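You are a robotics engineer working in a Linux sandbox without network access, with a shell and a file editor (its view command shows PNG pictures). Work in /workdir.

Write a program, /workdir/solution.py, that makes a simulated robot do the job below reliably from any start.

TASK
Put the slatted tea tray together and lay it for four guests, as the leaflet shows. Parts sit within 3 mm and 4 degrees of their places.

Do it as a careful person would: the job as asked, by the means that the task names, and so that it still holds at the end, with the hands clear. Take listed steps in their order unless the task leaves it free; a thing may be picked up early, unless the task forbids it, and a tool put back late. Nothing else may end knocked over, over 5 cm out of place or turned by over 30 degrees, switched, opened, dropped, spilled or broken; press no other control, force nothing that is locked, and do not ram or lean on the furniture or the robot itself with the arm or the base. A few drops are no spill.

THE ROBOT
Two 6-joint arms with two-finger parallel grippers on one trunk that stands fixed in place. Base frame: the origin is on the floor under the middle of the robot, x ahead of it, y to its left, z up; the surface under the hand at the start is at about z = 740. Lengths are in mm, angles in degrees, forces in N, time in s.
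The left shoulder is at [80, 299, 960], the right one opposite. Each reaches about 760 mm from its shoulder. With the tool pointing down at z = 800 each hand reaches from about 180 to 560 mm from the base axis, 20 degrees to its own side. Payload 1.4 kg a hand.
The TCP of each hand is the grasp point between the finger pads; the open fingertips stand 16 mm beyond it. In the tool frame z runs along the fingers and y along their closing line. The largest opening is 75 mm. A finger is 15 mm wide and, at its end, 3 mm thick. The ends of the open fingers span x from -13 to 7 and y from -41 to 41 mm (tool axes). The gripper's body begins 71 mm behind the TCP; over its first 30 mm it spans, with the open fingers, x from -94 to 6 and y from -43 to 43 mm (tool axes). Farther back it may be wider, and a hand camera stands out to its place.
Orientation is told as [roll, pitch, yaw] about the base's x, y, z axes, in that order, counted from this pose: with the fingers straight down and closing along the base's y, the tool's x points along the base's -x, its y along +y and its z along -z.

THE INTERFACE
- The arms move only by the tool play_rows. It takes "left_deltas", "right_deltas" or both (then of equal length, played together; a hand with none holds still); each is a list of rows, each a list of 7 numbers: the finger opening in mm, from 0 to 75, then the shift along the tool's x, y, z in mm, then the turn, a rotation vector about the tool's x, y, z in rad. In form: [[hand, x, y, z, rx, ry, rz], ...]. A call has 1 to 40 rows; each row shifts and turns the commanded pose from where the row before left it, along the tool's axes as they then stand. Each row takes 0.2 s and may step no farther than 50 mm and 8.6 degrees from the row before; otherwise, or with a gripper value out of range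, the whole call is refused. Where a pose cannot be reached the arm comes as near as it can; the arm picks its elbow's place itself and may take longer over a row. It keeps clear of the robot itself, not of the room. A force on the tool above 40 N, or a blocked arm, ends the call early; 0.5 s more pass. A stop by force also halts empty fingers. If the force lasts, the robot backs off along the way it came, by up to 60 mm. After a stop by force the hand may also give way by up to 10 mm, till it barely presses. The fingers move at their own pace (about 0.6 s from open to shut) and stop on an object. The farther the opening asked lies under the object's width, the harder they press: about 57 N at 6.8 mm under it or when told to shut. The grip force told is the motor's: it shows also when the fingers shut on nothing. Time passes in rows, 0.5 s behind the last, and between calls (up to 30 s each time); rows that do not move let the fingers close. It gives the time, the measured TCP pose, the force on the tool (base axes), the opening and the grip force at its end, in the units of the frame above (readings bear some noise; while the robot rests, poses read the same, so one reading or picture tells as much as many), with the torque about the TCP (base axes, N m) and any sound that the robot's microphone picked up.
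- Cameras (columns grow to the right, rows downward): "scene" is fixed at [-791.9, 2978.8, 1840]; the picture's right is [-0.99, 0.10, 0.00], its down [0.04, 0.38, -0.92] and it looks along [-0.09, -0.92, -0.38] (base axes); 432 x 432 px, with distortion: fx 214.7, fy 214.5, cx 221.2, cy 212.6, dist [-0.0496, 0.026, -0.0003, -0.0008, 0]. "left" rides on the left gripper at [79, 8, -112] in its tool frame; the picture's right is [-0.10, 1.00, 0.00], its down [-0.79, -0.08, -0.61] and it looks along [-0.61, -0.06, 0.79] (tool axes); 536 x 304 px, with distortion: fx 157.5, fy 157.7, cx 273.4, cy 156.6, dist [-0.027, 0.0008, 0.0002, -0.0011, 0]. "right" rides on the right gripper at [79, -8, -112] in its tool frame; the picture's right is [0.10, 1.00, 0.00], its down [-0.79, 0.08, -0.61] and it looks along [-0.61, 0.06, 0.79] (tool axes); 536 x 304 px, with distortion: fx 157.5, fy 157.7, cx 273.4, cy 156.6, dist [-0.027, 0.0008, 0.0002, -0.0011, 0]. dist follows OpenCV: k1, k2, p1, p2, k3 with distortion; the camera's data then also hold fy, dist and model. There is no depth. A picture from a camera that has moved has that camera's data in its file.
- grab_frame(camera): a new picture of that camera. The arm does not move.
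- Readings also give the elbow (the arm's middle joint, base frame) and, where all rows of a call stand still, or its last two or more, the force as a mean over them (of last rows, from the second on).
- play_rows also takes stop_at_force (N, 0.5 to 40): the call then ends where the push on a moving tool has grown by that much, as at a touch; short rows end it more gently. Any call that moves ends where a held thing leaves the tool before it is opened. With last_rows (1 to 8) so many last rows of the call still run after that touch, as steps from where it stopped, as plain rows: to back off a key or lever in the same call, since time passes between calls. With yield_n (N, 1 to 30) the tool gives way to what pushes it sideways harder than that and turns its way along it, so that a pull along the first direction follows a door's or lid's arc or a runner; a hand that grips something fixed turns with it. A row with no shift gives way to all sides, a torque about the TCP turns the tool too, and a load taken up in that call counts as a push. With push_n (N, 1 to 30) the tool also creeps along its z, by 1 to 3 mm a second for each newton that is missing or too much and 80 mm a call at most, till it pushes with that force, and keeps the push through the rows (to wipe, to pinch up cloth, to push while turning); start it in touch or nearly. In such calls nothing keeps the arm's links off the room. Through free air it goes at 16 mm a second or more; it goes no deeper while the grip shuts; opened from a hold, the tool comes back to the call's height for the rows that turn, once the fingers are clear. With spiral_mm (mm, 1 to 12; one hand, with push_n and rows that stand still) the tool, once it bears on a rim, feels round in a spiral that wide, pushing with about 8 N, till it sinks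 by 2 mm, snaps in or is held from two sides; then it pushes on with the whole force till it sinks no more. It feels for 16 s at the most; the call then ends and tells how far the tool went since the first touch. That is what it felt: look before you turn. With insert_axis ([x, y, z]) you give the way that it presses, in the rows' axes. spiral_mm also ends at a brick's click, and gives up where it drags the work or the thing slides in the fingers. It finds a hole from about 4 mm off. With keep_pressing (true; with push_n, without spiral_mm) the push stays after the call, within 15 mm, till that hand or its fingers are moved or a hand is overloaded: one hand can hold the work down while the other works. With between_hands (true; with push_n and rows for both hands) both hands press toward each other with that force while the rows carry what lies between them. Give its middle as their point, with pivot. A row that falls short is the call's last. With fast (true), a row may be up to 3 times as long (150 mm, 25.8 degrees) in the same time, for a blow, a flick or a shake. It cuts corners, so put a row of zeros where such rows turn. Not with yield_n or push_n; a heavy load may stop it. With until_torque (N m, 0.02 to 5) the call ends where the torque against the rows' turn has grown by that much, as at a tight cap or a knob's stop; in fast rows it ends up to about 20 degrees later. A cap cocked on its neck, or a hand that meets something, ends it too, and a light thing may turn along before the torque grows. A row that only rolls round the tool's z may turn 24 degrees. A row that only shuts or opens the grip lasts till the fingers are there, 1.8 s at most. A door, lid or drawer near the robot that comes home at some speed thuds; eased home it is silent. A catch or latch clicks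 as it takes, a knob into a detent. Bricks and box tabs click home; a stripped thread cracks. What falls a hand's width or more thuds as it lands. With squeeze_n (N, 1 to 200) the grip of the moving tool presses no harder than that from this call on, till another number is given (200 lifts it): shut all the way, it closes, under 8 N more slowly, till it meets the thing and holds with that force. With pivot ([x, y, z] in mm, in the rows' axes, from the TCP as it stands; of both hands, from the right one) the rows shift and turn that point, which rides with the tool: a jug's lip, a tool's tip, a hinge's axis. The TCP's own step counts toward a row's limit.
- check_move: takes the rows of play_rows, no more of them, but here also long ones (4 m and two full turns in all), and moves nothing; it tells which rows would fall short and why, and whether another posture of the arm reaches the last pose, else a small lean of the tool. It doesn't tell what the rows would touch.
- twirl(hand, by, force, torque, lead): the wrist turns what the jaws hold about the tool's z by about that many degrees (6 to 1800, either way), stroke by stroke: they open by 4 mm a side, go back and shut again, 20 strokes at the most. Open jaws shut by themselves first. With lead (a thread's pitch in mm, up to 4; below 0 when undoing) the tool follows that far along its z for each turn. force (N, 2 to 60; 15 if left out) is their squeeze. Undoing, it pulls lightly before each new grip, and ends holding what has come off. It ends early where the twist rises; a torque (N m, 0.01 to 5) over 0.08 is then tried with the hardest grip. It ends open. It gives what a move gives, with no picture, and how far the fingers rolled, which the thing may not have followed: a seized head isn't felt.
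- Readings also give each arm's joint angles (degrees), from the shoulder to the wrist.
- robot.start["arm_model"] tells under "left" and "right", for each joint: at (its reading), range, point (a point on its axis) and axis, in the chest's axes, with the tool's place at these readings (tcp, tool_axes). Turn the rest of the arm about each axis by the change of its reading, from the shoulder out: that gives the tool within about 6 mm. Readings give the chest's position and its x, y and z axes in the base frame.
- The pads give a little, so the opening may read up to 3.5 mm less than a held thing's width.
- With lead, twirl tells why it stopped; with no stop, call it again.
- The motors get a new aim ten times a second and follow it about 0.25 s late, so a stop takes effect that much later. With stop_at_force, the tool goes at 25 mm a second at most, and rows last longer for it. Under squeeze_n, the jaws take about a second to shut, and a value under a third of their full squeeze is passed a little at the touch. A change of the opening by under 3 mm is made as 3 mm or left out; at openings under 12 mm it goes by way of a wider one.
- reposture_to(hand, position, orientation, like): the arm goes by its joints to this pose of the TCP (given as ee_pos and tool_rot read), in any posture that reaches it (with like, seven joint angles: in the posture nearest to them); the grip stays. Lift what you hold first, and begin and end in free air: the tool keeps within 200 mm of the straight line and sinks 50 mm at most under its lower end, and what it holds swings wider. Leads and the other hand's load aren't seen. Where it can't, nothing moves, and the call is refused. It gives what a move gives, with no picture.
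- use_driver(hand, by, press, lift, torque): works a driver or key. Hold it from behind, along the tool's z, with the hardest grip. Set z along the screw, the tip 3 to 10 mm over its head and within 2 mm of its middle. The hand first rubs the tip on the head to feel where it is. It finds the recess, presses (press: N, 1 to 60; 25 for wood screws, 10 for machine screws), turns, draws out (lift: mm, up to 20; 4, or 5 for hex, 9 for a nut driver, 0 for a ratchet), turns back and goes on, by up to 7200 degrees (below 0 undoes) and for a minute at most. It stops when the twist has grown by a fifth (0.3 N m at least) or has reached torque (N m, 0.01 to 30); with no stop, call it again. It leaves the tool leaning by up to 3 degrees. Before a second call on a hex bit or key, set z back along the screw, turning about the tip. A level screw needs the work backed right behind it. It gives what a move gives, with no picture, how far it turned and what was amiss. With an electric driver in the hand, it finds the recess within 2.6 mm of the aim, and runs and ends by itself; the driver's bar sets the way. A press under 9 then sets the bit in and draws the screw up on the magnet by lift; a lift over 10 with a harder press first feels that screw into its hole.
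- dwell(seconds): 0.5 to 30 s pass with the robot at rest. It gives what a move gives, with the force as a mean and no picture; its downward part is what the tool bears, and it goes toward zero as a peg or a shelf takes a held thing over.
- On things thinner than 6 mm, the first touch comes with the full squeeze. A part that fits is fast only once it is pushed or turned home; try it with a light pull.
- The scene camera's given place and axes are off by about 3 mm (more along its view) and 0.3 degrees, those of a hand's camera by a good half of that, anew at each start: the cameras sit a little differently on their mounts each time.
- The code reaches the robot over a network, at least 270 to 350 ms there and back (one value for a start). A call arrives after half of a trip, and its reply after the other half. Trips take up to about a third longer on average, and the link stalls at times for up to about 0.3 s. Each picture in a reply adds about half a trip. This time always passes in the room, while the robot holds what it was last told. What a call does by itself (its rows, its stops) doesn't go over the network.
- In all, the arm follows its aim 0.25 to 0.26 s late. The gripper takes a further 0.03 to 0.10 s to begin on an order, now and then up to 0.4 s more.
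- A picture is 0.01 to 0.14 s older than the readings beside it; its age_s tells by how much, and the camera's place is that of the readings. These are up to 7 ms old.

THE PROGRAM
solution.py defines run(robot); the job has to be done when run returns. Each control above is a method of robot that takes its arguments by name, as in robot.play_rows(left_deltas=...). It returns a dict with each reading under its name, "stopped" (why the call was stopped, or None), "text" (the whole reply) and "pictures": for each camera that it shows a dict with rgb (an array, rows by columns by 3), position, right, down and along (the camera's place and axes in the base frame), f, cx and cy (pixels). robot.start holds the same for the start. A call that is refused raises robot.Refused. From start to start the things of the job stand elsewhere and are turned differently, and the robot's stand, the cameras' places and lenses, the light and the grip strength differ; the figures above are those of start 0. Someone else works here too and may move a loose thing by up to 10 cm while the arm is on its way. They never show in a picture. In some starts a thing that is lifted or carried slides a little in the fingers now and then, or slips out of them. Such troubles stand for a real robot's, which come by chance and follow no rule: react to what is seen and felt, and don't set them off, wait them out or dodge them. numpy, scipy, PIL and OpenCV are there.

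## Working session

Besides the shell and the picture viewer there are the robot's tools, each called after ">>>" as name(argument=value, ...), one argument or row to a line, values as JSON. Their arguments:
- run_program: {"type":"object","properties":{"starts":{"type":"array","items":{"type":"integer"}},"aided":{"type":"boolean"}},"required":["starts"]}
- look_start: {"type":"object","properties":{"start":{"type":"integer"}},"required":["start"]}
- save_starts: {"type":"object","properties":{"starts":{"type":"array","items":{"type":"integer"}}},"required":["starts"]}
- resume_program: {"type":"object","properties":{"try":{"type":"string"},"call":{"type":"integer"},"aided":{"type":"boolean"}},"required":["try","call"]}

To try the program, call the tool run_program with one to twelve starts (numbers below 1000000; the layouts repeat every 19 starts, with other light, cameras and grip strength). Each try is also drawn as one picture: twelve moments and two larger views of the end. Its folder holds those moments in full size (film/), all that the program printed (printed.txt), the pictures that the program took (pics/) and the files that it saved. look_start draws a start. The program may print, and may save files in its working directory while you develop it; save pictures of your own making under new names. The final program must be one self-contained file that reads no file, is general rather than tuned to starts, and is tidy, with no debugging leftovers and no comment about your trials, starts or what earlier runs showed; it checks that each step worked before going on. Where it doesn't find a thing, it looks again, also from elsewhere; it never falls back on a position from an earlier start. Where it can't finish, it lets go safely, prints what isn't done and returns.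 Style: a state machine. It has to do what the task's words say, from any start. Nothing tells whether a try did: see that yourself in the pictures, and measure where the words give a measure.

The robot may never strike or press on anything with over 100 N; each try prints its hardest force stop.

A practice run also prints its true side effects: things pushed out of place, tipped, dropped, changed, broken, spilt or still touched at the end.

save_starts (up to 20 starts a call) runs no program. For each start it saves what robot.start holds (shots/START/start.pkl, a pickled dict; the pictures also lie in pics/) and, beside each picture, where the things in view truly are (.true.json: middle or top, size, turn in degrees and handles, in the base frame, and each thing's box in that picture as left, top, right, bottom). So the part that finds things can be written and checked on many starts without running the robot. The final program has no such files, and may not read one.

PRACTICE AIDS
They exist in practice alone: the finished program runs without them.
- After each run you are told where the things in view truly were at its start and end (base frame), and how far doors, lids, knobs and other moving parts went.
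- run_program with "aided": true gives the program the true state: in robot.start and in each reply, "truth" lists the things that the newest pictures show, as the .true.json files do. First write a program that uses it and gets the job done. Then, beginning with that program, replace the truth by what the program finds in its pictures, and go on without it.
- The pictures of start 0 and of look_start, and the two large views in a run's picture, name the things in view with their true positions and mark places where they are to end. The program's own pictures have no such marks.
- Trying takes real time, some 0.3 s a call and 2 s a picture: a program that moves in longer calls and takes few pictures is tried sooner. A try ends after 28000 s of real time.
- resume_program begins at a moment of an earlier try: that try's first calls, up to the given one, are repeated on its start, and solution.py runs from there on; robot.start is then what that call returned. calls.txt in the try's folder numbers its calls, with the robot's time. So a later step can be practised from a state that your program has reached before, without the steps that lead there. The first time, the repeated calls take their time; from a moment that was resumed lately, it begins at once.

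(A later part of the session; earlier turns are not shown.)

```bash
cd /workdir && wc -l src/* && ls runs | tail -30 && cat src/g_job.py
```

```text
   100 src/a_geometry.py
   344 src/b_shapes.py
   242 src/c_vision.py
   236 src/d_arm.py
   545 src/e_world.py
   361 src/f_planner.py
   463 src/g_job.py
    75 src/z_dev.py
    16 src/zz_drop.txt
     2 src/zz_from.txt
    11 src/zz_res.txt
    31 src/zz_top.txt
  2426 total
045_start246
045_start247
045_start248
045_start249
045_start250
045_start251
045_start252
045_start253
045_start254
045_start255
045_start256
046_start250
046_start269
046_start288
046_start326
046_start345
046_start364
047_start364
048_start257
048_start258
048_start259
048_start260
048_start261
048_start262
048_start269
048_start288
048_start345
048_start383
048_start402
048_start421

# --------------------------------------------------------------------------------------------------------------- job

PATIENCE = 450


class Goal:
    """A place that the leaflet gives for a part, in the axes of what it sits on. From `entry` above it the way down is
    narrow, and `play` is how closely the part has to be lined up there. Once let go it may be `within` of the place.
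    A part that sits on a vessel belongs both on that vessel's axis and on the axis that the vessel should have had."""

    def __init__(self, name, shape, base, place, entry, play, within=2.3, under=None):
        self.name, self.shape, self.base, self.place, self.under = name, shape, base, place, under
        self.entry, self.play, self.within = entry, play, within
        self.gap = 2.5 if shape is SLAT and base else 4.5
        self.part, self.tries, self.done = None, 0, False

    @property
    def amends(self):
        """The shift from the one axis halfway to the other, as far as the vessel's mouth allows."""
        return np.clip((self.under.pose - self.base.pose)[:2, 3] / 2, -0.9, 0.9) if self.under else np.zeros(2)

    @property
    def pose(self):
        return self.place if self.base is None else flat(*self.amends, 0) @ self.base.pose @ self.place

    def misses(self, part):
        """How far a part is off sideways, in height, in turn and in lean."""
        off = inverse(self.pose) @ part.pose
        aside = max(length(off[:2, 3] + side * self.amends @ self.pose[:2, :2]) for side in (-1, 1))
        return aside, off[2, 3], abs(wrap(heading(off), self.shape.period)) if self.shape.period else 0.0, lean(off)

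    def is_met_by(self, part, allowance=0.0):
        if part.lost:
            return False
        aside, above, turned, leaning = self.misses(part)
        within = min(2.5, self.within + 0.3 * self.tries + allowance)
        return aside < within and turned < within + 0.7 and abs(above) < 3 and leaning < 4


def on_table(shape, spot):
    return Goal("table", shape, None, spot, 8, 3.0)


def leaflet_steps(world):
    frame, top = world.frame, FRAME.height
    (teapot,), (pitcher,) = world.of(TEAPOT), world.of(PITCHER)
    vessels = [Goal("pitcher", PITCHER, frame, flat(60, 35, top, 180), 7, 0.8, 1.15),
               Goal("teapot", TEAPOT, frame, flat(-60, 35, top), 7, 0.8, 1.15)]
    return [Goal("drip pan", PAN, frame, flat(0, 0, FRAME.floor), 19, 1.2, 1.6),
            *[Goal(f"slat {i + 1}", SLAT, frame, flat(40 * i - 100, 0, FRAME.ledge_top), 16, 0.7) for i in range(6)],
            *vessels,
            Goal("sieve", SIEVE, pitcher, flat(0, 0, PITCHER.height - SIEVE.plug), 18, 0.9, 1.8, vessels[0]),
            Goal("lid", LID, teapot, flat(0, 0, TEAPOT.height - LID.plug), 13, 0.8, 1.8, vessels[1]),
            *[Goal(f"cup {i + 1}", CUP, frame, flat(62 * i - 93, -47, top), 7, 1.0, 1.3) for i in range(4)]]


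class Job:
    """The state machine: each state is a method that returns the next one."""

    def __init__(self, robot):
        self.robot, self.hands = robot, [Hand(robot, "left"), Hand(robot, "right")]
        self.world = World(self.hands)
        self.goals = leaflet_steps(self.world)
        self.hand, self.parked = self.hands[0], set()
        self.goal = self.stop = self.part = self.blocked = self.grips = self.grip = self.turn = None
        self.banned, self.searches = [], 0

    def run(self):
        state, patience = self.survey, PATIENCE
        while state and patience > -10:
            patience -= 1
            try:
                state = state() if patience else self.give_up
            except Trouble as trouble:
                print(f"{state.__name__}: {trouble}")
                state = self.recover if patience > 0 and state not in (self.give_up, self.finish) else self.give_up
                patience = patience if state == self.recover else min(patience, 0)
        undone = [goal.name for goal in self.goals if not goal.done]
        print("Not done: " + ", ".join(undone) if undone else "The tray is laid.")

    # ---- states

    def survey(self):
        for hand in self.hands:
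            hand.anchor(hand.q)
            self.world.look(hand, self.robot.start["pictures"][hand.side])
        for hand in self.hands:
            self.sweep(hand, 480, (-40, -5, 30, 65))
        for spin in (-70, 70) if not self.world.frame.lost else ():
            self.view(self.world.frame.pose[:3, 3], 270, spin)
        return self.choose

    def choose(self):
        """Take the first step that is not done, or no longer, and the part for it that is easiest to get."""
        if self.blocked and not self.blocked.lost:
            return self.make_way
        for goal in self.goals:
            if goal.done and goal.shape not in (PAN, SLAT) and goal.part.in_view:
                goal.done = goal.is_met_by(goal.part, 1.0)
        goal = next((goal for goal in self.goals if not goal.done), None)
        if goal is None:
            return self.inspect
        if goal is not self.goal:
            self.goal, self.banned, self.searches = goal, [], 0
        taken = [other.part for other in self.goals if other.done]
        parts = [part for part in self.world.of(goal.shape) if part not in taken and not part.lost]
        if goal.base.lost or not parts:
            return self.search
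        for other, part in product(self.goals, parts):
            if other.shape is goal.shape and not other.done and other.is_met_by(part):
                self.settle(other, part)
                return self.choose
        if goal.tries > 7:
            return self.give_up
        target = goal.pose
        plans = {part: Planner(self.world, part).plan(target, self.banned) for part in parts}
        part = min(plans, key=lambda part: plans[part].cost - 1000 * part.astray - 40 * (part is self.part))
        load = self.world.load_on(part)
        return self.begin(load, self.plan_aside(load)) if load else self.begin(part, plans[part], target)

    def make_way(self):
        """Move onto the table, one by one, what keeps the hands from a part, and then the part itself."""
        world, part = self.world, self.blocked
        others = [other for other in world.known() if other not in (part, world.frame) and not other.lost
                  and (other.parent is None or other.parent is world.frame and other.shape not in (PAN, SLAT))]
        others.sort(key=lambda other: length(other.middle - part.middle))
        count = next((n for n in range(len(others) + 1) if self.plan_aside(part, others[:n]).cost < np.inf), 0)
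        part = [part, *others][count]
        part = world.load_on(part) or part
        return self.begin(part, self.plan_aside(part))

    def confirm(self):
        """Look from a safe height at a part that has been seen only once, before the hand comes down near it."""
        self.part.hits += 1
        self.view(self.part.middle, 250)
        return self.choose

    def search(self):
        """Look for what is missing: from all sides where it was last, as it may have fallen over, then all over the table."""
        self.searches += 1
        if self.searches > 8:
            return self.give_up
        wanted = [part.shape for part in (self.goal, self.goal.base, self.part) if part]
        lost = [part for part in self.world.parts if part.lost and part.shape in wanted]
        for part, attempt in product(lost, range(2)):
            if part.lost and part.local is not None:
                pictures = self.circle(part, 36 * attempt + 13 * self.searches)
                self.world.locate(part, self.hand, pictures)
        for hand in self.hands:
            if not lost or any(part.lost for part in lost):
                pictures = self.sweep(hand, (620, 260, 430)[self.searches % 3], np.arange(-70, 95, 32) + 5 * self.searches)
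                for part in lost:
                    self.world.locate(part, hand, pictures)
        return self.choose

    def reach(self):
        """Bring the open hand over the part and make sure that the part is still there."""
        hand, part, grips = self.hand, self.part, self.grips
        planner, planned = Planner(self.world, part), part.pose
        hand.opening = planner.pick_opening(grips)
        expected = planner.pick_costs(hand, grips, part.resting, hand.opening)[self.grip]
        self.banned.append((hand, grips, self.grip))
        hand.follow(Planner(self.world).route(hand, raised(self.start_pose(), 40)))
        for _ in range(2):
            self.world.check_heading(hand, self.world.look(hand), part)
            if part.in_view or part.lost or part.fallen:
                break
            hand.rise(25)
        else:
            part.misses += 1
        if part.lost or differ(part.shape, planned, part.pose, 15, 12):
            self.banned.pop()
            return self.choose
        costs = Planner(self.world, part).pick_costs(hand, grips, part.resting, hand.opening)
        if costs[self.grip] == np.inf or costs[self.grip] > expected + 30 and len(self.banned) < 3:
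            return self.choose
        return self.grasp

    def grasp(self):
        hand, part, grips, world = self.hand, self.part, self.grips, self.world
        if not self.line_up(self.start_pose, 2.0, 4):
            raise Trouble(f"the {part.shape.name} is not where it was")
        self.line_up(self.grasp_pose, 1.5, 4)
        hand.fingers(0, squeeze_n=grips.squeeze)
        if not self.holds():
            raise Trouble(f"the fingers closed to {hand.width} mm on the {part.shape.name}")
        self.banned.pop()
        for goal in self.goals:
            goal.done &= goal.part is not part
        world.attach(part, hand)
        part.misses, part.cramped = 0, False
        self.blocked = None if part is self.blocked else self.blocked
        world.blur(part, (1, 1.5, 0.7, 1, 1, 1.5))
        give = difference(grips.approach[self.grip], grips.held[self.grip])
        options = [inverse(nudge(give * share)) @ part.local for share in (1, 0.66, 0.33, 0)]
        hand.rise(max(35, self.goal.entry + 15), 40)
        if length(give) > 1:
            part.local = options[0]
            world.find_in_hand(hand, hand.picture(), part, options)
            world.blur(part, LOOSE / 2)
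        return self.carry

    def carry(self):
        """Bring the part over its next stop, unless it has come to sit so in the fingers that it cannot go there."""
        hand, part, stop = self.hand, self.part, self.stop
        self.world.look(hand)
        self.check_hold()
        if stop is None or stop.base and (stop.base.lost or lean(part.local @ self.grips.held[self.grip]) > 15):
            return self.put_aside
        planner, held = Planner(self.world, part), part.local
        self.turn = planner.turn_for(hand, stop.pose, self.grips.release)
        if self.turn is None:
            return self.put_aside
        hand.follow(planner.route(hand, raised(self.place_pose(), stop.entry + (32 if part.shape is PAN else 18))), 110)
        self.world.blur(part, (1, 0.2, 1, 0.3, 1.5, 0.3))
        self.world.look(hand)
        self.check_hold()
        if stop.base and stop.base.lost or differ(part.shape, held, part.local, 12, 10):
            return self.carry
        return self.set_down if stop.base else self.set_aside

    def put_aside(self):
        """Find a spot on the table for a held part that cannot go to its place as it is held."""
        spot = Planner(self.world, self.part).spot_for(self.hand, self.grips.release)
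        if spot is None:
            self.lay_down()
            return self.search
        self.stop = on_table(self.part.shape, spot)
        return self.carry

    def set_aside(self):
        """Lower the part onto the table; one that has to be let go leaning tips upright by itself."""
        hand = self.hand
        self.line_up(lambda: raised(self.place_pose(), self.stop.entry), self.stop.play, 3)
        self.check_hold()
        if not hand.held_up:
            hand.shift(raised(self.place_pose(), -3.5), 14, learn=False)
            self.world.look(hand)
        if lean(self.stop.pose) < 3:
            return self.let_go
        self.world.drop(self.part)
        hand.fingers(self.grips.release)
        hand.shift(raised(hand.pose @ flat(0, 0, -25), 5), 20, learn=False)
        hand.rise(50)
        return self.search

    def set_down(self):
        """Line the part up just over its place and lower it, until it is seen to sit there."""
        hand, part, stop = self.hand, self.part, self.stop
        stop.tries += 1
        if part.shape is PAN:
            self.line_up(lambda: raised(self.place_pose(), FRAME.height - FRAME.floor + 3), 3.0, 3)
        for attempt in range(5):
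            steady = self.line_up(lambda: raised(self.place_pose(), stop.entry), stop.play, 6)
            self.check_hold()
            if hand.held_up:
                hand.rise(30, 30)
                break
            if not steady:
                raise Trouble(f"the {part.shape.name} or its place has shifted")
            hand.shift(raised(self.place_pose(), -3.5), 14, learn=False)
            self.world.look(hand)
            if stop.entry > 10 and stop.misses(part)[1] > stop.gap:
                self.feel_in()
            aside, above, turned, _ = stop.misses(part)
            if above < stop.gap and aside < stop.within + 0.15 * attempt and turned < 1.5 + stop.play:
                return self.let_go
            if attempt == 4 and aside < 4 and above < 12:
                return self.let_go
            hand.rise(stop.entry + 6, 30)
            self.world.look(hand)
        self.banned.append((hand, self.grips, self.grip))
        return self.put_aside

    def let_go(self):
        hand, part, stop = self.hand, self.part, self.stop
        sits = stop.misses(part)[1] < stop.gap and not hand.held_up
        if stop.under:
            self.world.blur(stop.base, (0.8, 0.8, 0, 0, 0, 0.4))
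        self.world.attach(part, stop.base)
        doubt = 1.4 if part.shape is CUP else 0.8
        self.world.blur(part, (doubt, doubt, 1.5, 1.5, 1.5, 1) if sits else LOOSE)
        if stop.entry < 10 or sits and part.shape is not SLAT:
            self.world.seat(part, stop.place[2, 3] if stop.base else TABLE)
        hand.fingers(self.grips.release)
        hand.rise(self.grips.entry + 8, 30)
        return self.check

    def check(self):
        """Look at the part that was let go from two heights and, if that leaves a doubt, from the sides. That a slat has
        an end up on the rim shows only from the side."""
        hand, part, stop = self.hand, self.part, self.stop
        hand.opening = WIDE_OPEN
        for height in (10, 35):
            hand.rise(height)
            self.world.check_heading(hand, self.world.look(hand), part)
        if part.shape is SLAT and stop.base:
            self.world.blur(part, (0, 0, 3, 2.5, 0, 0))
            self.view((stop.pose @ flat(-75 * np.sign(stop.place[0, 3]), -40, 0))[:3, 3], 180, hands=[hand])
        for spin in (40, -40):
            if not part.in_view or stop.base and not stop.is_met_by(part):
                self.view(stop.pose[:3, 3], 190, spin)
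        return self.choose

    def inspect(self):
        """Look the finished tray over, and go back to whatever has shifted."""
        for x in (-50, 50):
            self.view(apply(self.world.frame.pose, np.array([[x, 0, FRAME.height]]))[0], 220)
        for goal in self.goals:
            goal.done = goal.shape in (PAN, SLAT) or goal.is_met_by(goal.part, 1.0)
        return self.finish if all(goal.done for goal in self.goals) else self.choose

    def finish(self):
        for hand in self.hands:
            self.park(hand)

    def recover(self):
        """After trouble: carry on with a part that is still held, or else open the hand, back off and look again."""
        hand, part = self.hand, self.part
        carried = part and part.parent is hand
        if carried and self.holds():
            self.world.blur(part, LOOSE / 2)
            hand.back_off(20)
            return self.carry
        if carried:
            self.world.drop(part)
            self.searches = 0
        if hand.opening < WIDE_OPEN:
            hand.fingers(hand.opening or self.grips.opening)
        hand.back_off(np.clip(TABLE + 200 - hand.pose[2, 3], 0, 70))
        hand.opening = WIDE_OPEN
        if carried:
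            return self.search
        self.world.look(hand)
        if part and part.local is not None and part.astray and not part.in_view:
            part.misses += 1
        return self.choose

    def give_up(self):
        """Set down what is held, open the hand and move clear."""
        if self.part and self.part.parent is self.hand:
            self.lay_down()
        return self.finish

    # ---- what the states are made of

    def plan_aside(self, part, without=()):
        """How to move a part to a spot on the table, from which it can be brought over the tray later on."""
        return Planner(self.world, part, without).plan(raised(self.world.frame.pose, 150), self.banned, direct=False)

    def begin(self, part, plan, target=None):
        """The state that a plan starts with. Where there is no plan, look again, cut the margins, and then make way."""
        self.part = part
        if plan.cost == np.inf:
            print(f"no way to take the {part.shape.name} to its place")
            self.blocked = part if part.cramped else self.blocked
            part.misses, part.cramped = 1, True
            return self.search
        if part.hits < 2:
            return self.confirm
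        _, hand, self.grips, self.grip, spot = plan
        self.stop = None if spot is None else self.goal if spot is target else on_table(part.shape, spot)
        self.use(hand)
        return self.reach

    def grasp_pose(self):
        return self.part.resting @ self.grips.approach[self.grip]

    def start_pose(self):
        return self.grips.start(self.grasp_pose(), lean(self.part.pose))

    def place_pose(self):
        return self.stop.pose @ self.turn @ inverse(self.part.local)

    def holds(self):
        return -6 < self.hand.width - self.grips.width < (12 if self.grips.least_cost else 3.5) and self.hand.width > 2

    def check_hold(self):
        if not self.holds():
            raise Trouble(f"the {self.part.shape.name} has left the fingers")

    def settle(self, goal, part):
        goal.part, goal.done, part.covered = part, True, part.shape is PAN
        self.world.attach(part, goal.base)
        self.world.seat(part, goal.place[2, 3])

    def line_up(self, target, play, tries):
        """Move to a pose that the pictures keep correcting; each correction is made on a short way down from above,
        since the joints stick in very small steps. Returns whether the part stayed in its place."""
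        hand, first, held_up = self.hand, target(), 0
        for attempt in range(tries):
            if attempt:
                hand.shift(raised(target(), 8), 40, learn=False)
            hand.shift(target(), 25 if attempt else 40)
            self.world.look(hand)
            held_up += hand.held_up
            if held_up > 1 or self.part.lost or length(target()[:3, 3] - first[:3, 3]) > 12:
                return False
            off = target() @ inverse(hand.pose)
            ends = apply(hand.pose, np.zeros((1, 3))) if self.part.parent is not hand else apply(self.part.pose, sole(self.part.shape))
            if length((apply(off, ends) - ends)[:, :2]).max() < play and abs((apply(off, ends) - ends)[:, 2].mean()) < 2:
                break
        return True

    def feel_in(self):
        """Slide a part that has caught on an edge round its place, bearing lightly on it, so that it drops in."""
        hand, angle = self.hand, np.radians(np.arange(0, 720, 45))
        radius = 3.5 * np.sin(angle / 4) ** 0.5
        way = [flat(r * np.cos(a), r * np.sin(a), -5) @ self.place_pose() for r, a in zip(radius, angle)]
        hand.follow(hand.joints_near(np.array(way + [raised(self.place_pose(), -3)])), 10, learn=False)
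        self.world.blur(self.part, (0.7, 0.3, 0.7, 0.5, 2, 0.5))
        self.world.blur(self.stop.base, (1, 1, 0, 0, 0, 0.5))
        self.world.look(hand)

    def lay_down(self):
        """Lower the held part, as it is, onto whatever is under it, and let it go."""
        hand, part = self.hand, self.part
        gap = -Planner(self.world, part).depths(apply(part.pose, part.shape.surface), 0)[0]
        hand.shift(raised(hand.pose, -gap - 1), 25, learn=False)
        self.world.drop(part)
        hand.fingers(self.grips.release)
        hand.rise(self.grips.entry + 20, 30)

    def use(self, hand):
        """Make room for one arm by parking the other."""
        for other in self.hands:
            if other is not hand:
                self.park(other)
        self.hand = hand
        self.parked.discard(hand)

    def park(self, hand):
        if hand not in self.parked:
            self.hand, hand.opening = hand, WIDE_OPEN
            hand.follow(Planner(self.world).route(hand, flat(205, 510 * hand.sign, 1000, 55 * hand.sign) @ pose(R=DOWN)), 200)
            self.parked.add(hand)

    def view(self, point, height, spin=0.0, hands=None, fallen=None):
        """Look at a point with the nearest hand that can."""
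        planner = Planner(self.world)
        for hand in hands or sorted(self.hands, key=lambda hand: length(point - hand.shoulder)):
            tool = planner.viewpoint(hand, point, height, spin)
            if tool is not None:
                self.use(hand)
                hand.opening = WIDE_OPEN
                hand.follow(planner.route(hand, tool), 200)
                return self.world.look(hand, fallen=fallen)

    def circle(self, part, start):
        """Pictures from all round the place where a lost part is thought to be."""
        middle, fallen = part.middle, None if part is self.world.frame else part.shape
        views = [self.view(middle + turn(2, start + 72 * i) @ (75, 0, 0), 230, 20 * i - 40, fallen=fallen) for i in range(5)]
        return list(filter(None, views))

    def sweep(self, hand, radius, bearings):
        """Pictures along an arc round a shoulder."""
        points = turn(2, hand.sign * np.array(bearings)) @ (radius, 0, TABLE - hand.shoulder[2]) + hand.shoulder
        return list(filter(None, [self.view(point, 330, hands=[hand]) for point in points if self.world.among_kit(point)]))


def run(robot):
    Job(robot).run()
```

```bash
cd /workdir && cat src/f_planner.py src/d_arm.py
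```

```text
# ----------------------------------------------------------------------------------------------------------- planner

FINGERTIP = 16.0
TILTS = (-30, -20, -10, 0, 10, 20, 30, 38, 45, 50, 54, 58, 61)
ALL_ROUND = np.arange(0, 360, 15)
STAGING_COST, TIPS_BACK = 30.0, 27.0
TALLEST = PITCHER.height + SIEVE.height - SIEVE.plug
TRUNK = ((160, 400, 885), (120, 380, 1030))
GUARDED = np.array([(x, y, -71.0) for x in (-94, 6) for y in (-43, 43)] + [(6.5, y, FINGERTIP) for y in (-41, 41)])
GUARD_FRONT = np.array([177] * 4 + [165] * 2)


class Grips:
    """A family of ways to hold a shape, as tool poses in its axes; those of one kind differ only by its symmetry.

    The pads touch the shape at the height `contact`, `depth` above the fingertips. Lifted by `entry` they are clear of it.
    With a skew (twist, roll, shift) the hand comes in at another pose, and the part gives way as the fingers close.
    """

    def __init__(self, shape, width, opening, contact, depth, squeeze, headings, offsets=(0,), skews=((0, 0, 0),),
                 tilts=TILTS, cost=0.0):
        self.width, self.opening, self.release, self.squeeze = width, opening, width + (2 if shape is SLAT else 9), squeeze
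        self.entry, self.least_cost = shape.height - contact + depth + 7, cost
        yaw, tilt, offset, skew = (grid.ravel() for grid in np.meshgrid(headings, tilts, offsets, range(len(skews))))
        twist, roll, shift = np.array(skews, float)[skew].T
        dip = np.maximum(0, depth * np.cos(np.radians(tilt)) + 5.5 * np.abs(np.sin(np.radians(tilt))) - depth)
        spot = flat(0, 0, contact + dip, yaw) @ flat(offset, 0, 0)
        tool = pose(R=turn(1, -tilt) @ DOWN) @ flat(0, 0, depth - FINGERTIP)
        held, approach = spot @ tool, spot @ flat(0, shift, 0, twist) @ pose(R=turn(0, roll)) @ tool
        closed, wide = (np.vstack([Gripper(sign).cloud(gap) for sign in (-1, 1)]) for gap in (width + 9, opening))
        tips = apply(approach, wide[wide[:, 2] > 10])[..., 2].min(1)
        approach = raised(approach, np.where(roll != 0, 0.3 - tips, 0))

        def clear(T, cloud, lifts):
            points = np.vstack([apply(raised(T, lift), cloud) for lift in lifts])
            return shape.distance(points[points[:, 2] < shape.height + 3]).min(initial=9) > 2

        fits = np.array([clear(a, closed, (0, 12, 24)) and clear(b, wide, (0, 12, 24)) for a, b in zip(held, approach)])
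        self.held, self.approach = held[fits], approach[fits]
        self.cost = (cost + 0.35 * np.abs(tilt) + 0.008 * tilt ** 2 + 0.2 * np.abs(offset) + 0.2 * np.maximum(offset, 0)
                     + 0.5 * np.abs(twist) + 0.3 * np.abs(shift))[fits]
        kinds = np.c_[yaw % (shape.period or 1), tilt, offset][fits]
        _, self.samples, self.kind = np.unique(kinds, axis=0, return_index=True, return_inverse=True)

    def start(self, tool, leaning):
        """Where the hand begins its way down to a tool pose."""
        return raised(tool, self.entry + 22 * (leaning > 10))

    def best_of_kind(self, costs):
        best = np.full(len(self.samples), np.inf)
        np.minimum.at(best, self.kind, costs)
        return best[self.kind]


class Pinches:
    """Ways to hold a part that has fallen over: from all round some lines through it, each the y axis of a pose. As the
    tool can lean only so far, the part still leans by `left` when it is set down."""
    least_cost = 50.0

    def __init__(self, shape, width, opening, squeeze, lines):
        self.width, self.opening, self.release, self.squeeze = width, opening, opening, squeeze
        self.entry = 50
        tilt, depth = (grid.ravel() for grid in np.meshgrid(np.arange(0, 360, 9), (4, 9)))
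        held = (lines[:, None] @ pose(R=turn(1, tilt)) @ flat(0, 0, depth - FINGERTIP)).reshape(-1, 4, 4)
        cloud = Gripper(1).cloud(width + 12)
        fits = np.array([shape.distance(apply(T, cloud[cloud[:, 2] > -80])).min() > 2 for T in held])
        self.held = self.approach = held[fits]
        self.left = np.maximum(90 * self.held[:, 2, 1] ** 2, 180 - lean(self.held) - np.where(self.held[:, 2, 0] < 0, 53, 35))
        self.cost = self.least_cost + self.left + 60 * (self.left > TIPS_BACK) + np.tile(9 - depth, len(lines))[fits]

    def start(self, tool, leaning=90):
        """The hand comes in along its fingers, which then sweep no more room than they take up in the end."""
        return tool @ flat(0, 0, -self.entry)


def either_way(*angles):
    return sorted({(base + sign * angle) % 360 for base in (0, 180) for sign in (-1, 1) for angle in angles})


# The first family of each shape is the one to set it in its place with; the others only fetch it from an awkward spot.
GRIPS = {
    PAN: [Grips(PAN, 6, 30, 17, 8, 45, (0, 180), (-16, 0)),
          Grips(PAN, 6, 42, 17, 8, 45, (0, 180), (-16, 0), [(t, 0, 0) for t in (-40, -26, -13, 13, 26, 40)], TILTS[5:], 40)],
    SLAT: [Grips(SLAT, 30, 46, 10, 6, 40, (90, 270), (-60, -30, 0, 25, 50)),
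           Grips(SLAT, 30, 46, 10, 6, 40, (90, 270), (-45, 0, 45), [(0, r, s * r) for r in (-10, 10) for s in (0, -0.45)],
                 (-20, 0, 20), 25),
           Grips(SLAT, 30, 62, 10, 6, 40, (90, 270), (-62, -30, 0), [(t, 0, 0) for t in (-30, -15, 15, 30)], TILTS[3:11], 20),
           Grips(SLAT, 30, 75, 10, 6, 40, (90, 270), (-50, -25, 0), [(t, 0, 0) for t in (-50, -42, 42, 50)], TILTS[6:12], 60)],
    TEAPOT: [Grips(TEAPOT, 57, 75, 20, 10, 25, either_way(0, 15, 30, 40, 48, 55, 62)),
             Grips(TEAPOT, 42, 58, 52, 7, 30, ALL_ROUND, tilts=TILTS[3:], cost=15),
             Grips(TEAPOT, 7.5, 36, 36, 12, 45, (0, 180), (-46,), [(t, 0, 0) for t in (-20, -10, 0, 10, 20)], TILTS[3:], 20)],
    PITCHER: [Grips(PITCHER, 56, 75, 22, 10, 25, either_way(0, 15, 30, 45, 60)),
              Grips(PITCHER, 50, 70, 54, 8, 30, either_way(0, 15, 30, 45, 60), tilts=TILTS[7:], cost=10)],
    SIEVE: [Grips(SIEVE, 58, 75, 24.5, 8, 15, ALL_ROUND)],
    LID: [Grips(LID, 12, 34, 23.5, 6, 18, ALL_ROUND)],
    CUP: [Grips(CUP, 47.5, 75, 30.5, 11, 16, ALL_ROUND),
          Grips(CUP, 47.5, 75, 30.5, 7, 16, ALL_ROUND, tilts=TILTS[8:], cost=10)]}
UPWARDS = pose(R=turn(0, np.array([90, -90])))
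PINCHES = {
    PAN: [],
    SLAT: [Pinches(SLAT, 12, 34, 40, np.vstack([flat(x, y, 6) @ UPWARDS for x in (-9, 9) for y in (-25, 0, 25)]))],
    TEAPOT: [Pinches(TEAPOT, 42, 56, 30, np.vstack([flat(0, 0, z, ALL_ROUND) for z in (56, 59)])),
             Pinches(TEAPOT, 57, 75, 25, np.vstack([flat(0, 0, 20, ALL_ROUND), flat(0, 0, 28.5, ALL_ROUND[::3]) @ UPWARDS[0]]))],
    PITCHER: [Pinches(PITCHER, 56, 75, 25, flat(0, 0, 22, ALL_ROUND))],
    SIEVE: [Pinches(SIEVE, 57, 75, 15, flat(0, 0, 21, ALL_ROUND)), Pinches(SIEVE, 36, 56, 15, flat(0, 0, 7, ALL_ROUND))],
    LID: [Pinches(LID, 42, 64, 15, flat(0, 0, 9, ALL_ROUND)), Pinches(LID, 31, 56, 15, flat(0, 0, 3, ALL_ROUND))],
    CUP: [Pinches(CUP, 47, 75, 16, flat(0, 0, 29, ALL_ROUND)), Pinches(CUP, 43, 70, 16, flat(0, 0, 17, ALL_ROUND))]}


def sole(shape):
    """A sparse grid over the shape's footprint."""
    return np.unique(((shape.skin / 8).round() * 8).clip(shape.skin.min(0), shape.skin.max(0)) * (1, 1, 0), axis=0)


def symmetries(shape):
    return flat(0, 0, 0, np.arange(0, 360, shape.period or 10))


def grown(heights, margin):
    return cv2.dilate(heights, cv2.getStructuringElement(cv2.MORPH_ELLIPSE, (2 * (margin // GRID) + 1,) * 2))


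def trunk_depth(points):
    """How deep the points reach into the room that the robot's trunk may take up."""
    x, y, z = np.moveaxis(points, -1, 0)
    return np.max([np.minimum.reduce([front - x, side - np.abs(y), top - z]) for front, side, top in TRUNK], axis=(0, -1))


def trunk_margin(hand, q):
    """How far the gripper stays out of the zone in which the robot guards its trunk."""
    x, y, z = np.moveaxis(apply(hand.forward(q), GUARDED), -1, 0)
    return np.maximum.reduce([x - GUARD_FRONT, np.abs(y) - 420, z - 897]).min(-1)


class Plan(NamedTuple):
    """How to take a part, and the pose to leave it in: its place, a spot on the table, or none that is known yet."""
    cost: float = np.inf
    hand: Hand = None
    grips: Grips = None
    grip: int = 0
    spot: np.ndarray = None


def cheapest(*plans):
    return min(plans, key=lambda plan: plan.cost)


class Planner:
    """Chooses grips and routes over a height map of the table, from which the part in question and any `without` are left
    out. While a part is lost, an empty hand keeps over whatever might stand on the table or the tray. For a part that is
    too cramped to be taken otherwise, the margins round other things are cut."""

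    def __init__(self, world, part=None, without=()):
        self.world, self.part, absent = world, part, {part, *without} - {None}
        parts, trunk = relief(other for other in world.known() if not absent & {other, other.parent}), relief(())
        if part is None and not world.frame.lost and any(other.lost for other in world.known() if other.shape is not SLAT):
            parts = np.maximum(parts, TABLE + TALLEST + FRAME.height * (relief([world.frame]) > TABLE))
        for x, y, z in TRUNK:
            rows, columns = cells_under(np.array([(x, -y), (x, y)]), GRID)
            trunk[:rows[0], columns[0]:columns[1]] = z
        cut = int(part is not None and part.cramped)
        leaflet = cv2.resize(world.leaflet(LEAFLET_MARGIN - 12 * cut), parts.shape[::-1], interpolation=cv2.INTER_NEAREST) + TABLE
        self.tops = {margin: np.maximum(leaflet, grown(np.maximum(parts, trunk), margin // (1 + cut))) for margin in (0, 4, 10, 20)}
        self.tops["passing"] = np.maximum(grown(parts, 20) + 18, leaflet)
        self.tops["tall"] = cv2.dilate(np.maximum(trunk, leaflet), np.ones((31, 31))) + 10

    def depths(self, points, *margins):
        """How deep the points reach under the things on the table, when these are grown by each margin."""
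        cells = cells_under(points, GRID)
        return [(self.tops[margin][cells] - points[..., 2]).max(-1) for margin in margins]

    def reach_costs(self, hand, tools):
        """How near each pose takes the arm to the ends of its joints, or to where the robot guards its trunk."""
        q, margin = hand.joints_for(tools)
        above, upper_margin = hand.joints_for(raised(tools, GRIPS[self.part.shape][0].entry + 15))
        margin = np.minimum.reduce([margin, upper_margin + 1, trunk_margin(hand, q) + 2, trunk_margin(hand, above) + 2])
        stretched = np.maximum(0, 38 - np.minimum(q, above)[..., 2])
        return np.where(margin > 3, 0.6 * np.maximum(0, 25 - margin) + 4 * np.maximum(0, 13 - margin) + 8 * stretched, np.inf)

    def costs(self, hand, tools, opening):
        """What speaks against each tool pose: the arm's limits, and things close to the gripper."""
        costs = self.reach_costs(hand, tools)
        near = np.flatnonzero(costs < np.inf)
        cloud = hand.gripper.cloud(opening)
        tips, body = (apply(tools[near], cloud[which]) for which in (cloud[:, 2] > -12, cloud[:, 2] <= -12))
        if self.part.shape is SLAT and opening < GRIPS[SLAT][0].opening:
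            tips[..., 2] += 10 * (tips[..., 2] > TABLE + 25)
        (touch, close, loose), (hit, beside) = self.depths(tips, 0, 4, 10), self.depths(body, 10, 20)
        costs[near] += np.where((touch > 0) | (hit > -4), np.inf,
                                25 * (close > 0) + 6 * (loose > 0) + 2 * np.maximum(0, hit + 12) + 5 * (beside > -10))
        return costs

    def pick_opening(self, grips):
        in_pocket = self.part.shape is SLAT and TABLE + FRAME.ledge_top - 8 < self.part.pose[2, 3] < TABLE + FRAME.height - 3
        return grips.release + 1 if in_pocket and lean(self.part.pose) < 15 else grips.opening

    def pick_costs(self, hand, grips, at, opening):
        costs = self.costs(hand, at @ grips.approach, opening) + grips.cost
        if isinstance(grips, Pinches):
            costs += 80 * np.abs((at @ grips.held)[:, 2, 1]) + 0.2 * (180 - lean(at @ grips.held))
            near = costs < np.inf
            costs[near] += self.costs(hand, grips.start(at @ grips.held[near]), opening) / 2
        elif grips.least_cost:
            swung = apply(at @ grips.approach @ inverse(grips.held), sole(self.part.shape)) * (1, 1, 0) + at[2, 3] * UP
            costs += 40 * (self.depths(swung, 4)[0] > 3)
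        return costs

    def place_costs(self, hand, grips, at):
        """For each grip, the cost of the best way to set the part down at a pose with it."""
        return grips.best_of_kind(self.costs(hand, at @ grips.held, grips.release))

    def picks(self, grips, banned):
        """For each hand, the cost of taking the part with each grip."""
        picks = {hand: self.pick_costs(hand, grips, self.part.resting, self.pick_opening(grips)) for hand in self.world.hands}
        for hand, family, grip in banned:
            picks[hand][grip if family is grips else []] += 60
        return picks

    def plan(self, target, banned=(), direct=True):
        leaning = lean(self.part.pose)
        best = self.plan_upright(target, banned, direct) if leaning < 45 else Plan()
        for grips in PINCHES[self.part.shape] if best.cost == np.inf and leaning > 10 else ():
            best = cheapest(best, *(Plan(costs.min(), hand, grips, costs.argmin()) for hand, costs in self.picks(grips, banned).items()))
        return best

    def plan_upright(self, target, banned, direct):
        families, hands, best = GRIPS[self.part.shape], self.world.hands, Plan()
        main = families[0]
        places = {hand: self.place_costs(hand, main, target) + main.cost + 60 * (lean(main.held) < 149) for hand in hands}
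        onward = min((costs + main.cost).min() for costs in places.values())
        for grips in families:
            if grips.least_cost + STAGING_COST * (grips is not main) > best.cost:
                continue
            picks = self.picks(grips, banned)
            for hand in hands if grips is main and direct else ():
                costs = picks[hand] + places[hand]
                best = cheapest(best, Plan(costs.min(), hand, grips, costs.argmin(), target))
            for hand in hands:
                if picks[hand].min() + STAGING_COST + onward < best.cost:
                    best = cheapest(best, self.staging(hand, grips, picks[hand], places))
        return best

    def free_spots(self):
        """Poses at which the part would stand on bare table, well clear of the others and far from any that is cramped."""
        shape, world = self.part.shape, self.world
        places = world.cells[::3, ::3][world.work_area()[::3, ::3]]
        for other in world.known():
            if other.cramped and other is not self.part:
                places = places[length(places - other.middle) > 220]
        x, y, z = places.T
        spots = flat(x[:, None], y[:, None], z[:, None], np.arange(0, shape.period or 1, 30)).reshape(-1, 4, 4)
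        footprint = apply(spots, sole(shape)[::1 + len(sole(shape)) // 100])
        return spots[(self.depths(footprint, 20)[0] < 1) & world.work_area()[cells_under(footprint, CELL)].all(-1)]
< truncated lines 255-329 >
... tools[costs.argmin()] if costs.min() < np.inf else None

    def route(self, hand, target):
        """Joint readings that lead to a tool pose: up, across as low as is safe for a load that may swing, and down."""
        points = hand.gripper.cloud(hand.opening or hand.width)
        if self.part is not None and self.part.parent is hand:
            load = apply(self.part.local, np.vstack([sole(self.part.shape), self.part.shape.extremes]))
            points = np.vstack([points, load, *apply(pose(R=turn(1, np.array([-15, 15]))), load)])
        end, distance, best = hand.joints_near(target), length(target[:3, 3] - hand.pose[:3, 3]), (np.inf, None)
        share = np.linspace(0, 1, 3 + int(np.abs(end - hand.q).max() / 1.5 + distance / 20))
        direct = hand.pose_at(hand.q + share[:, None] * (end - hand.q))
        allowed = max(-8, trunk_depth(apply(direct[[0, -1]], points)).max() + 2)
        inward = unit((hand.shoulder - direct[:, :3, 3]) * (1, 1, 0)) * np.sin(np.pi * share)[:, None] ** 0.7
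        for bow, bearing in ((0, 0), (50, 0), (50, 180), (60, 90), (60, 270), (110, 0), (110, 180), (130, 90), (130, 270)):
            if 0.5 * bow >= best[0]:
                break
            base, lift = pose(bow * inward @ turn(2, bearing)) @ direct, np.zeros(len(share))
            for _ in range(5):
                way = hand.joints_near(raised(base, lift))
                swept = apply(hand.pose_at(way), points)
                lacking, near = self.depths(swept, "passing", "tall")
                lacking = np.maximum(lacking, 30.0 * ((trunk_margin(hand, way) < 1) | (trunk_depth(swept) > allowed)))
                if lacking.max() < 3:
                    break
                lift = np.maximum(lift, lift + lacking)
                lift = np.minimum(np.maximum.accumulate(lift), np.maximum.accumulate(lift[::-1])[::-1])
            cost = lift.max() + 0.5 * bow + 150 * (near > 0).mean()
            if lacking.max() < 10 and cost < best[0]:
                up, down = (hand.joints_near(raised(base[i], lift[i] * np.linspace(0, 1, 5))) for i in (0, -1))
                best = cost, np.vstack([up[1:], way, down[::-1]])
        if best[1] is None:
            raise Trouble("there is no clear way")
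        return best[1]

# -------------------------------------------------------------------------------------------------------------- arms

UPPER_ARM, FOREARM, WRIST, ELBOW_BEND = 264.0, 252.24, 74.2, 13.72
TOOL, DOWN = np.array([44.0, 0.0, 166.1]), np.diag([-1.0, 1.0, -1.0])
LOWEST, HIGHEST = np.array([-148, -88, 2, -88, 2, -118.0]), np.array([173, 118, 175, 88, 178, 118.0])
WIDE_OPEN, STRAIGHTEST = 75.0, 37.0
FRICTION = np.array([0.25, 0.75, 0.4, 0.35, 0.35, 0.4])

# Spread of an arm's errors: joint offsets, sag, slack in the gears, the tool's offset, and what wanders with the posture.
ARM_ERRORS = np.r_[[1.2] * 6, [0.4] * 3, [0.15] * 6, [5] * 3, [3] * 3, [1.5] * 3, [0.4] * 3]
OFFSET, WANDER = slice(15, 21), slice(21, 27)


class Trouble(Exception):
    """A step did not go as planned."""


def from_reading(position, angles):
    return pose(position, Rotation.from_euler("xyz", angles, degrees=True).as_matrix() @ DOWN)


def within_limits(q):
    return np.clip(q, LOWEST + 2, HIGHEST - 2)


class Hand:
    """One arm. Its pose is where the tool truly is, as far as the pictures have told."""

    def __init__(self, robot, side):
        self.robot, self.side, self.sign = robot, side, 1 if side == "left" else -1
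        self.shoulder = np.array([60.0, 300.0 * self.sign, 960.0])
        self.gripper, self.wood = Gripper(self.sign), WOOD
        self.errors, self.slack, self.travelled = np.zeros(len(ARM_ERRORS)), np.zeros(6), 0.0
        self.bias, self.friction, self.held_up = np.zeros(6), FRICTION.copy(), False
        self.read(robot.start)
        self.aim, self.command, self.opening = self.forward(self.q), self.q, WIDE_OPEN
        shot = robot.start["pictures"][side]
        axes = Rotation.from_matrix(np.c_[shot["right"], shot["down"], shot["along"]]).as_matrix()
        self.mount = inverse(self.forward(self.q)) @ pose(shot["position"], axes)
        self.mount_doubt = np.diag([2.0, 2.0, 2.0, 0.1, 0.1, 0.1]) ** 2

    # ---- kinematics

    def forward(self, q):
        q, s = np.moveaxis(np.asarray(q, float), -1, 0), self.sign
        a, b = np.radians(q[1]), np.radians(q[1] + q[2] - ELBOW_BEND)
        swing = turn(2, -s * q[0])
        pitch = swing @ turn(1, q[1] + q[2] + q[3] - 180)
        R = pitch @ turn(0, s * (q[4] - 90)) @ turn(2, s * q[5]) @ DOWN
        out, up = 20 + UPPER_ARM * np.sin(a) + FOREARM * np.sin(b), UPPER_ARM * np.cos(a) + FOREARM * np.cos(b)
        wrist = self.shoulder + swing[..., 0] * out[..., None] + UP * up[..., None] - WRIST * pitch[..., 2]
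        return pose(wrist + R @ TOOL, R)

    def backward(self, T):
        """Joint angles for a pose, or for the nearest one if it is too far, and their margin to the arm's limits."""
        s, R = self.sign, T[..., :3, :3]
        W = T[..., :3, 3] - R @ TOOL - self.shoulder
        swing = np.degrees(np.arctan2(W[..., 1], W[..., 0]))
        M = turn(2, -swing) @ R @ DOWN
        pitch, roll = np.arctan2(M[..., 0, 2], M[..., 2, 2]), -np.arcsin(np.clip(M[..., 1, 2], -1, 1))
        out, up = length(W[..., :2]) + WRIST * np.sin(pitch) - 20, W[..., 2] + WRIST * np.cos(pitch)
        span = np.hypot(out, up)
        bend = np.arccos(np.clip((span ** 2 - UPPER_ARM ** 2 - FOREARM ** 2) / (2 * UPPER_ARM * FOREARM), -1, 0.985))
        lift = np.arctan2(out, up) - np.arctan2(FOREARM * np.sin(bend), UPPER_ARM + FOREARM * np.cos(bend))
        lift, bend, pitch, roll, spin = np.degrees([lift, bend, pitch, roll, np.arctan2(M[..., 1, 0], M[..., 1, 1])])
        q = np.stack([-s * swing, lift, bend + ELBOW_BEND, pitch + 180 - lift - bend - ELBOW_BEND, 90 + s * roll, s * spin], -1)
        limits = np.minimum(q - LOWEST, HIGHEST - q).min(-1)
        return q, np.minimum(np.minimum(UPPER_ARM + FOREARM - span, limits), (length(W[..., :2]) - 90) / 3)

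    def joint_errors(self, q):
        """How the true joint angles differ from the read ones, per unit of each error."""
        hand = -0.4 * np.sin(np.radians(q[..., 1] + q[..., 2] + q[..., 3] - 180))
        elbow = hand + np.sin(np.radians(q[..., 1] + q[..., 2] - ELBOW_BEND))
        load = np.stack([elbow + 1.5 * np.sin(np.radians(q[..., 1])) - 1.5, elbow - 1, hand], -1)
        table = np.zeros(q.shape + (15,))
        table[..., :6], table[..., 9:] = np.eye(6), np.diag(self.slack)
        table[..., [1, 2, 3], [6, 7, 8]] = load
        return table

    def offset(self):
        return nudge(self.errors[OFFSET] + self.errors[WANDER])

    def pose_at(self, q):
        return self.forward(q + self.joint_errors(q) @ self.errors[:15]) @ self.offset()

    def joints_for(self, T):
        """The readings at which the tool truly has this pose, and the margin to the arm's limits."""
        true, margin = self.backward(T @ inverse(self.offset()))
        q = true - self.joint_errors(true) @ self.errors[:15]
        q = true - self.joint_errors(q) @ self.errors[:15]
        return q, np.minimum(margin, self.backward(self.forward(q))[1])

    def joints_near(self, T):
        """Readings for a pose. A straight elbow reads forces that are not there, so the tool rather leans outward about its tip."""
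        at, tilt = T[..., :3, 3], np.zeros(T.shape[:-2])
        outward = turn(2, np.degrees(np.arctan2(at[..., 1] - self.shoulder[1], at[..., 0] - self.shoulder[0])))

        def leaning(angle):
            return self.joints_for(pose(at, outward @ turn(1, -angle) @ outward.swapaxes(-1, -2) @ T[..., :3, :3]))[0]

        for step in 16 / 2 ** np.arange(9) if leaning(tilt)[..., 2].min() < STRAIGHTEST else ():
            q = leaning(tilt + step)
            tilt = tilt + step * ((q[..., 2] < STRAIGHTEST) & (q[..., 3] > LOWEST[3] + 3))
        return within_limits(leaning(tilt))

    @property
    def pose(self):
        return self.pose_at(self.q)

    @property
    def camera(self):
        return self.pose @ self.mount

    def sensitivity(self):
        """How the tool moves, in its own axes, per unit of each error."""
        here = self.pose
        joints = np.array([difference(here, T) for T in self.pose_at(self.q + 0.01 * np.eye(6))]).T * 100
        return np.hstack([joints @ self.joint_errors(self.q), np.eye(6), np.eye(6)])

    # ---- motion

    def read(self, reply):
        self.q = self.backward(from_reading(reply[self.side + "_ee_pos"], reply[self.side + "_tool_rot"]))[0]
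        self.width, self.force = reply[self.side + "_grip_width"], np.array(reply[self.side + "_force"])

    def passed(self, waypoints):
        """Follow the slack in the gears along the joint angles that the arm went through."""
        for step in np.diff(waypoints, axis=0):
            self.slack = np.clip(self.slack + step / 0.15, -1, 1)
            self.travelled += length(step)

    def anchor(self, q):
        """Make the commanded pose known again by sending the arm, joint by joint, to these readings."""
        q, before = within_limits(q), self.q
        T = self.forward(q)
        position, angles = T[:3, 3].round(1), Rotation.from_matrix(T[:3, :3] @ DOWN).as_euler("xyz", degrees=True).round(1)
        try:
            reply = self.robot.reposture_to(hand=self.side, position=position.tolist(), orientation=angles.tolist(),
                                            like=np.insert(q, 2, 0).tolist())
            self.read(reply)
            arrived = not reply["stopped"] and np.abs(self.q - q).max() < 4
        except self.robot.Refused:
            arrived = False
        self.aim, self.command = (from_reading(position, angles), q) if arrived else (self.forward(self.q), self.q)
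        self.passed([before, self.q])

    def rows(self, commands):
        """Rows that lead through joint commands, rounded as the robot rounds them."""
        for T in self.forward(commands):
            step = difference(self.aim, T)
            for left in range(int(max(length(step[:3]) / 45, length(step[3:]) / 8)) + 1, 0, -1):
                step = difference(self.aim, T) / left
                shift, twist = step[:3].round(1), np.radians(step[3:]).round(3)
                self.aim = self.aim @ nudge(np.r_[shift, np.degrees(twist)])
                yield [float(self.opening), *shift.tolist(), *twist.tolist()]

    def play(self, commands, **options):
        """Play joint commands; a stop loses the commanded pose."""
        rows = list(self.rows(commands))
        self.command = commands[-1]
        for first in range(0, len(rows), 40):
            try:
                reply = self.robot.play_rows(**{self.side + "_deltas": rows[first:first + 40]}, **options)
                self.read(reply)
                stopped = reply["stopped"] or "out of reach" in reply["text"] and "a pose was out of reach"
            except self.robot.Refused as refusal:
                stopped = refusal
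            if not stopped and first + 40 >= len(rows) and length(self.forward(self.q)[:3, 3] - self.aim[:3, 3]) > 32:
                stopped = "it rests far from its aim"
            if stopped:
                self.anchor(self.q)
                raise Trouble(f"the {self.side} arm was stopped: {stopped}")

    def follow(self, waypoints, speed=150.0, learn=True):
        """Go through joint readings, leading each joint by what it lags behind in its direction of travel. A nearly
        straight elbow has to move slowly, or the forearm swings past its aim."""
        way = np.vstack([self.q, within_limits(waypoints)])
        poses = self.forward(way)
        steps = np.array([difference(a, b) for a, b in zip(poses, poses[1:])])
        elbow = np.abs(np.diff(90 / (np.maximum(way[:, 2] - ELBOW_BEND, 5) + 3)))
        spans = np.maximum.reduce([length(steps[:, :3]) / speed, length(steps[:, 3:]) / min(speed / 4, 30), elbow])
        time = np.r_[0, np.cumsum(spans + 1e-6)]
        ticks = np.linspace(0, time[-1], int(time[-1] / 0.2) + 2)
        way = np.stack([np.interp(ticks, time, joint) for joint in way.T], -1)
        commands, direction, mark, lag = [], np.zeros(6), way[0], self.q - self.command
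        for q in way[1:]:
            moving = np.abs(q - mark) > 0.05
            direction, mark = np.where(moving, np.sign(q - mark), direction), np.where(moving, q, mark)
            lag = np.where(direction == 0, lag, self.bias - direction * self.friction)
            commands.append(q - lag)
        self.play(commands + commands[-1:])
        self.passed([*way[:-1], self.q])
        self.held_up = self.forward(self.q)[2, 3] - poses[-1, 2, 3] > 8 and poses[-1, 2, 3] < poses[:, 2, 3].max()
        if learn and not self.held_up:
            surprise = (self.q - way[-1]) * (direction != 0) / max(1, np.abs(self.q - way[-1]).max())
            self.bias = (self.bias + np.where(np.abs(way - way[0]).max(0) > 5, 0.5, 0.4) * surprise).clip(-1.5, 1.5)
            self.friction = (self.friction - 0.2 * surprise * direction).clip(0.4 * FRICTION, 1.8 * FRICTION)

    def shift(self, T, speed=50.0, learn=True):
        """Move the tool straight to a pose near by."""
        here = self.pose
        step = difference(here, T)
        self.follow(self.joints_near(here @ nudge(np.outer((0.25, 0.5, 0.75, 1), step))), speed, learn)

    def rise(self, height, speed=70.0):
        self.shift(raised(self.pose, height), speed)

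    def back_off(self, height):
        """Rise after trouble, and make sure of the commanded pose. A stretched arm is drawn in by its joints."""
        if self.q[2] > 45:
            self.rise(height, 40)
            self.anchor(self.command)
        else:
            inward = unit((self.shoulder - self.pose[:3, 3]) * (1, 1, 0))
            self.anchor(self.joints_near(pose(height * (UP + 0.15 * inward)) @ self.pose))

    def fingers(self, opening, **options):
        self.opening = opening
        self.play([self.command] * 3, **options)

    def picture(self, shot=None):
        """Take a picture; while the fingers are wide open, their outline tells where the camera sits."""
        picture = Picture(shot or self.robot.grab_frame(camera=self.side)["pictures"][self.side], self.wood)
        self.wood = picture.wood
        if self.width > WIDE_OPEN - 0.7 and self.mount_doubt[0, 0] > 0.015:
            guess = inverse(self.mount)
            sighting, = align(picture, [(self.gripper, guess)], self.mount_doubt + np.diag([1, 1, 1, 0, 0, 0]))
            if sighting.agreement > 0.6:
                doubt = np.linalg.inv(sighting.information) + np.diag([0.2, 0.2, 0.2, 0.1, 0.1, 0.1]) ** 2
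                gain = self.mount_doubt @ np.linalg.inv(self.mount_doubt + doubt)
                self.mount = inverse(guess @ nudge(gain @ difference(guess, sighting.fitted)))
                self.mount_doubt -= gain @ self.mount_doubt
        picture.mask(self.gripper, self.width, self.mount)
        return picture
```

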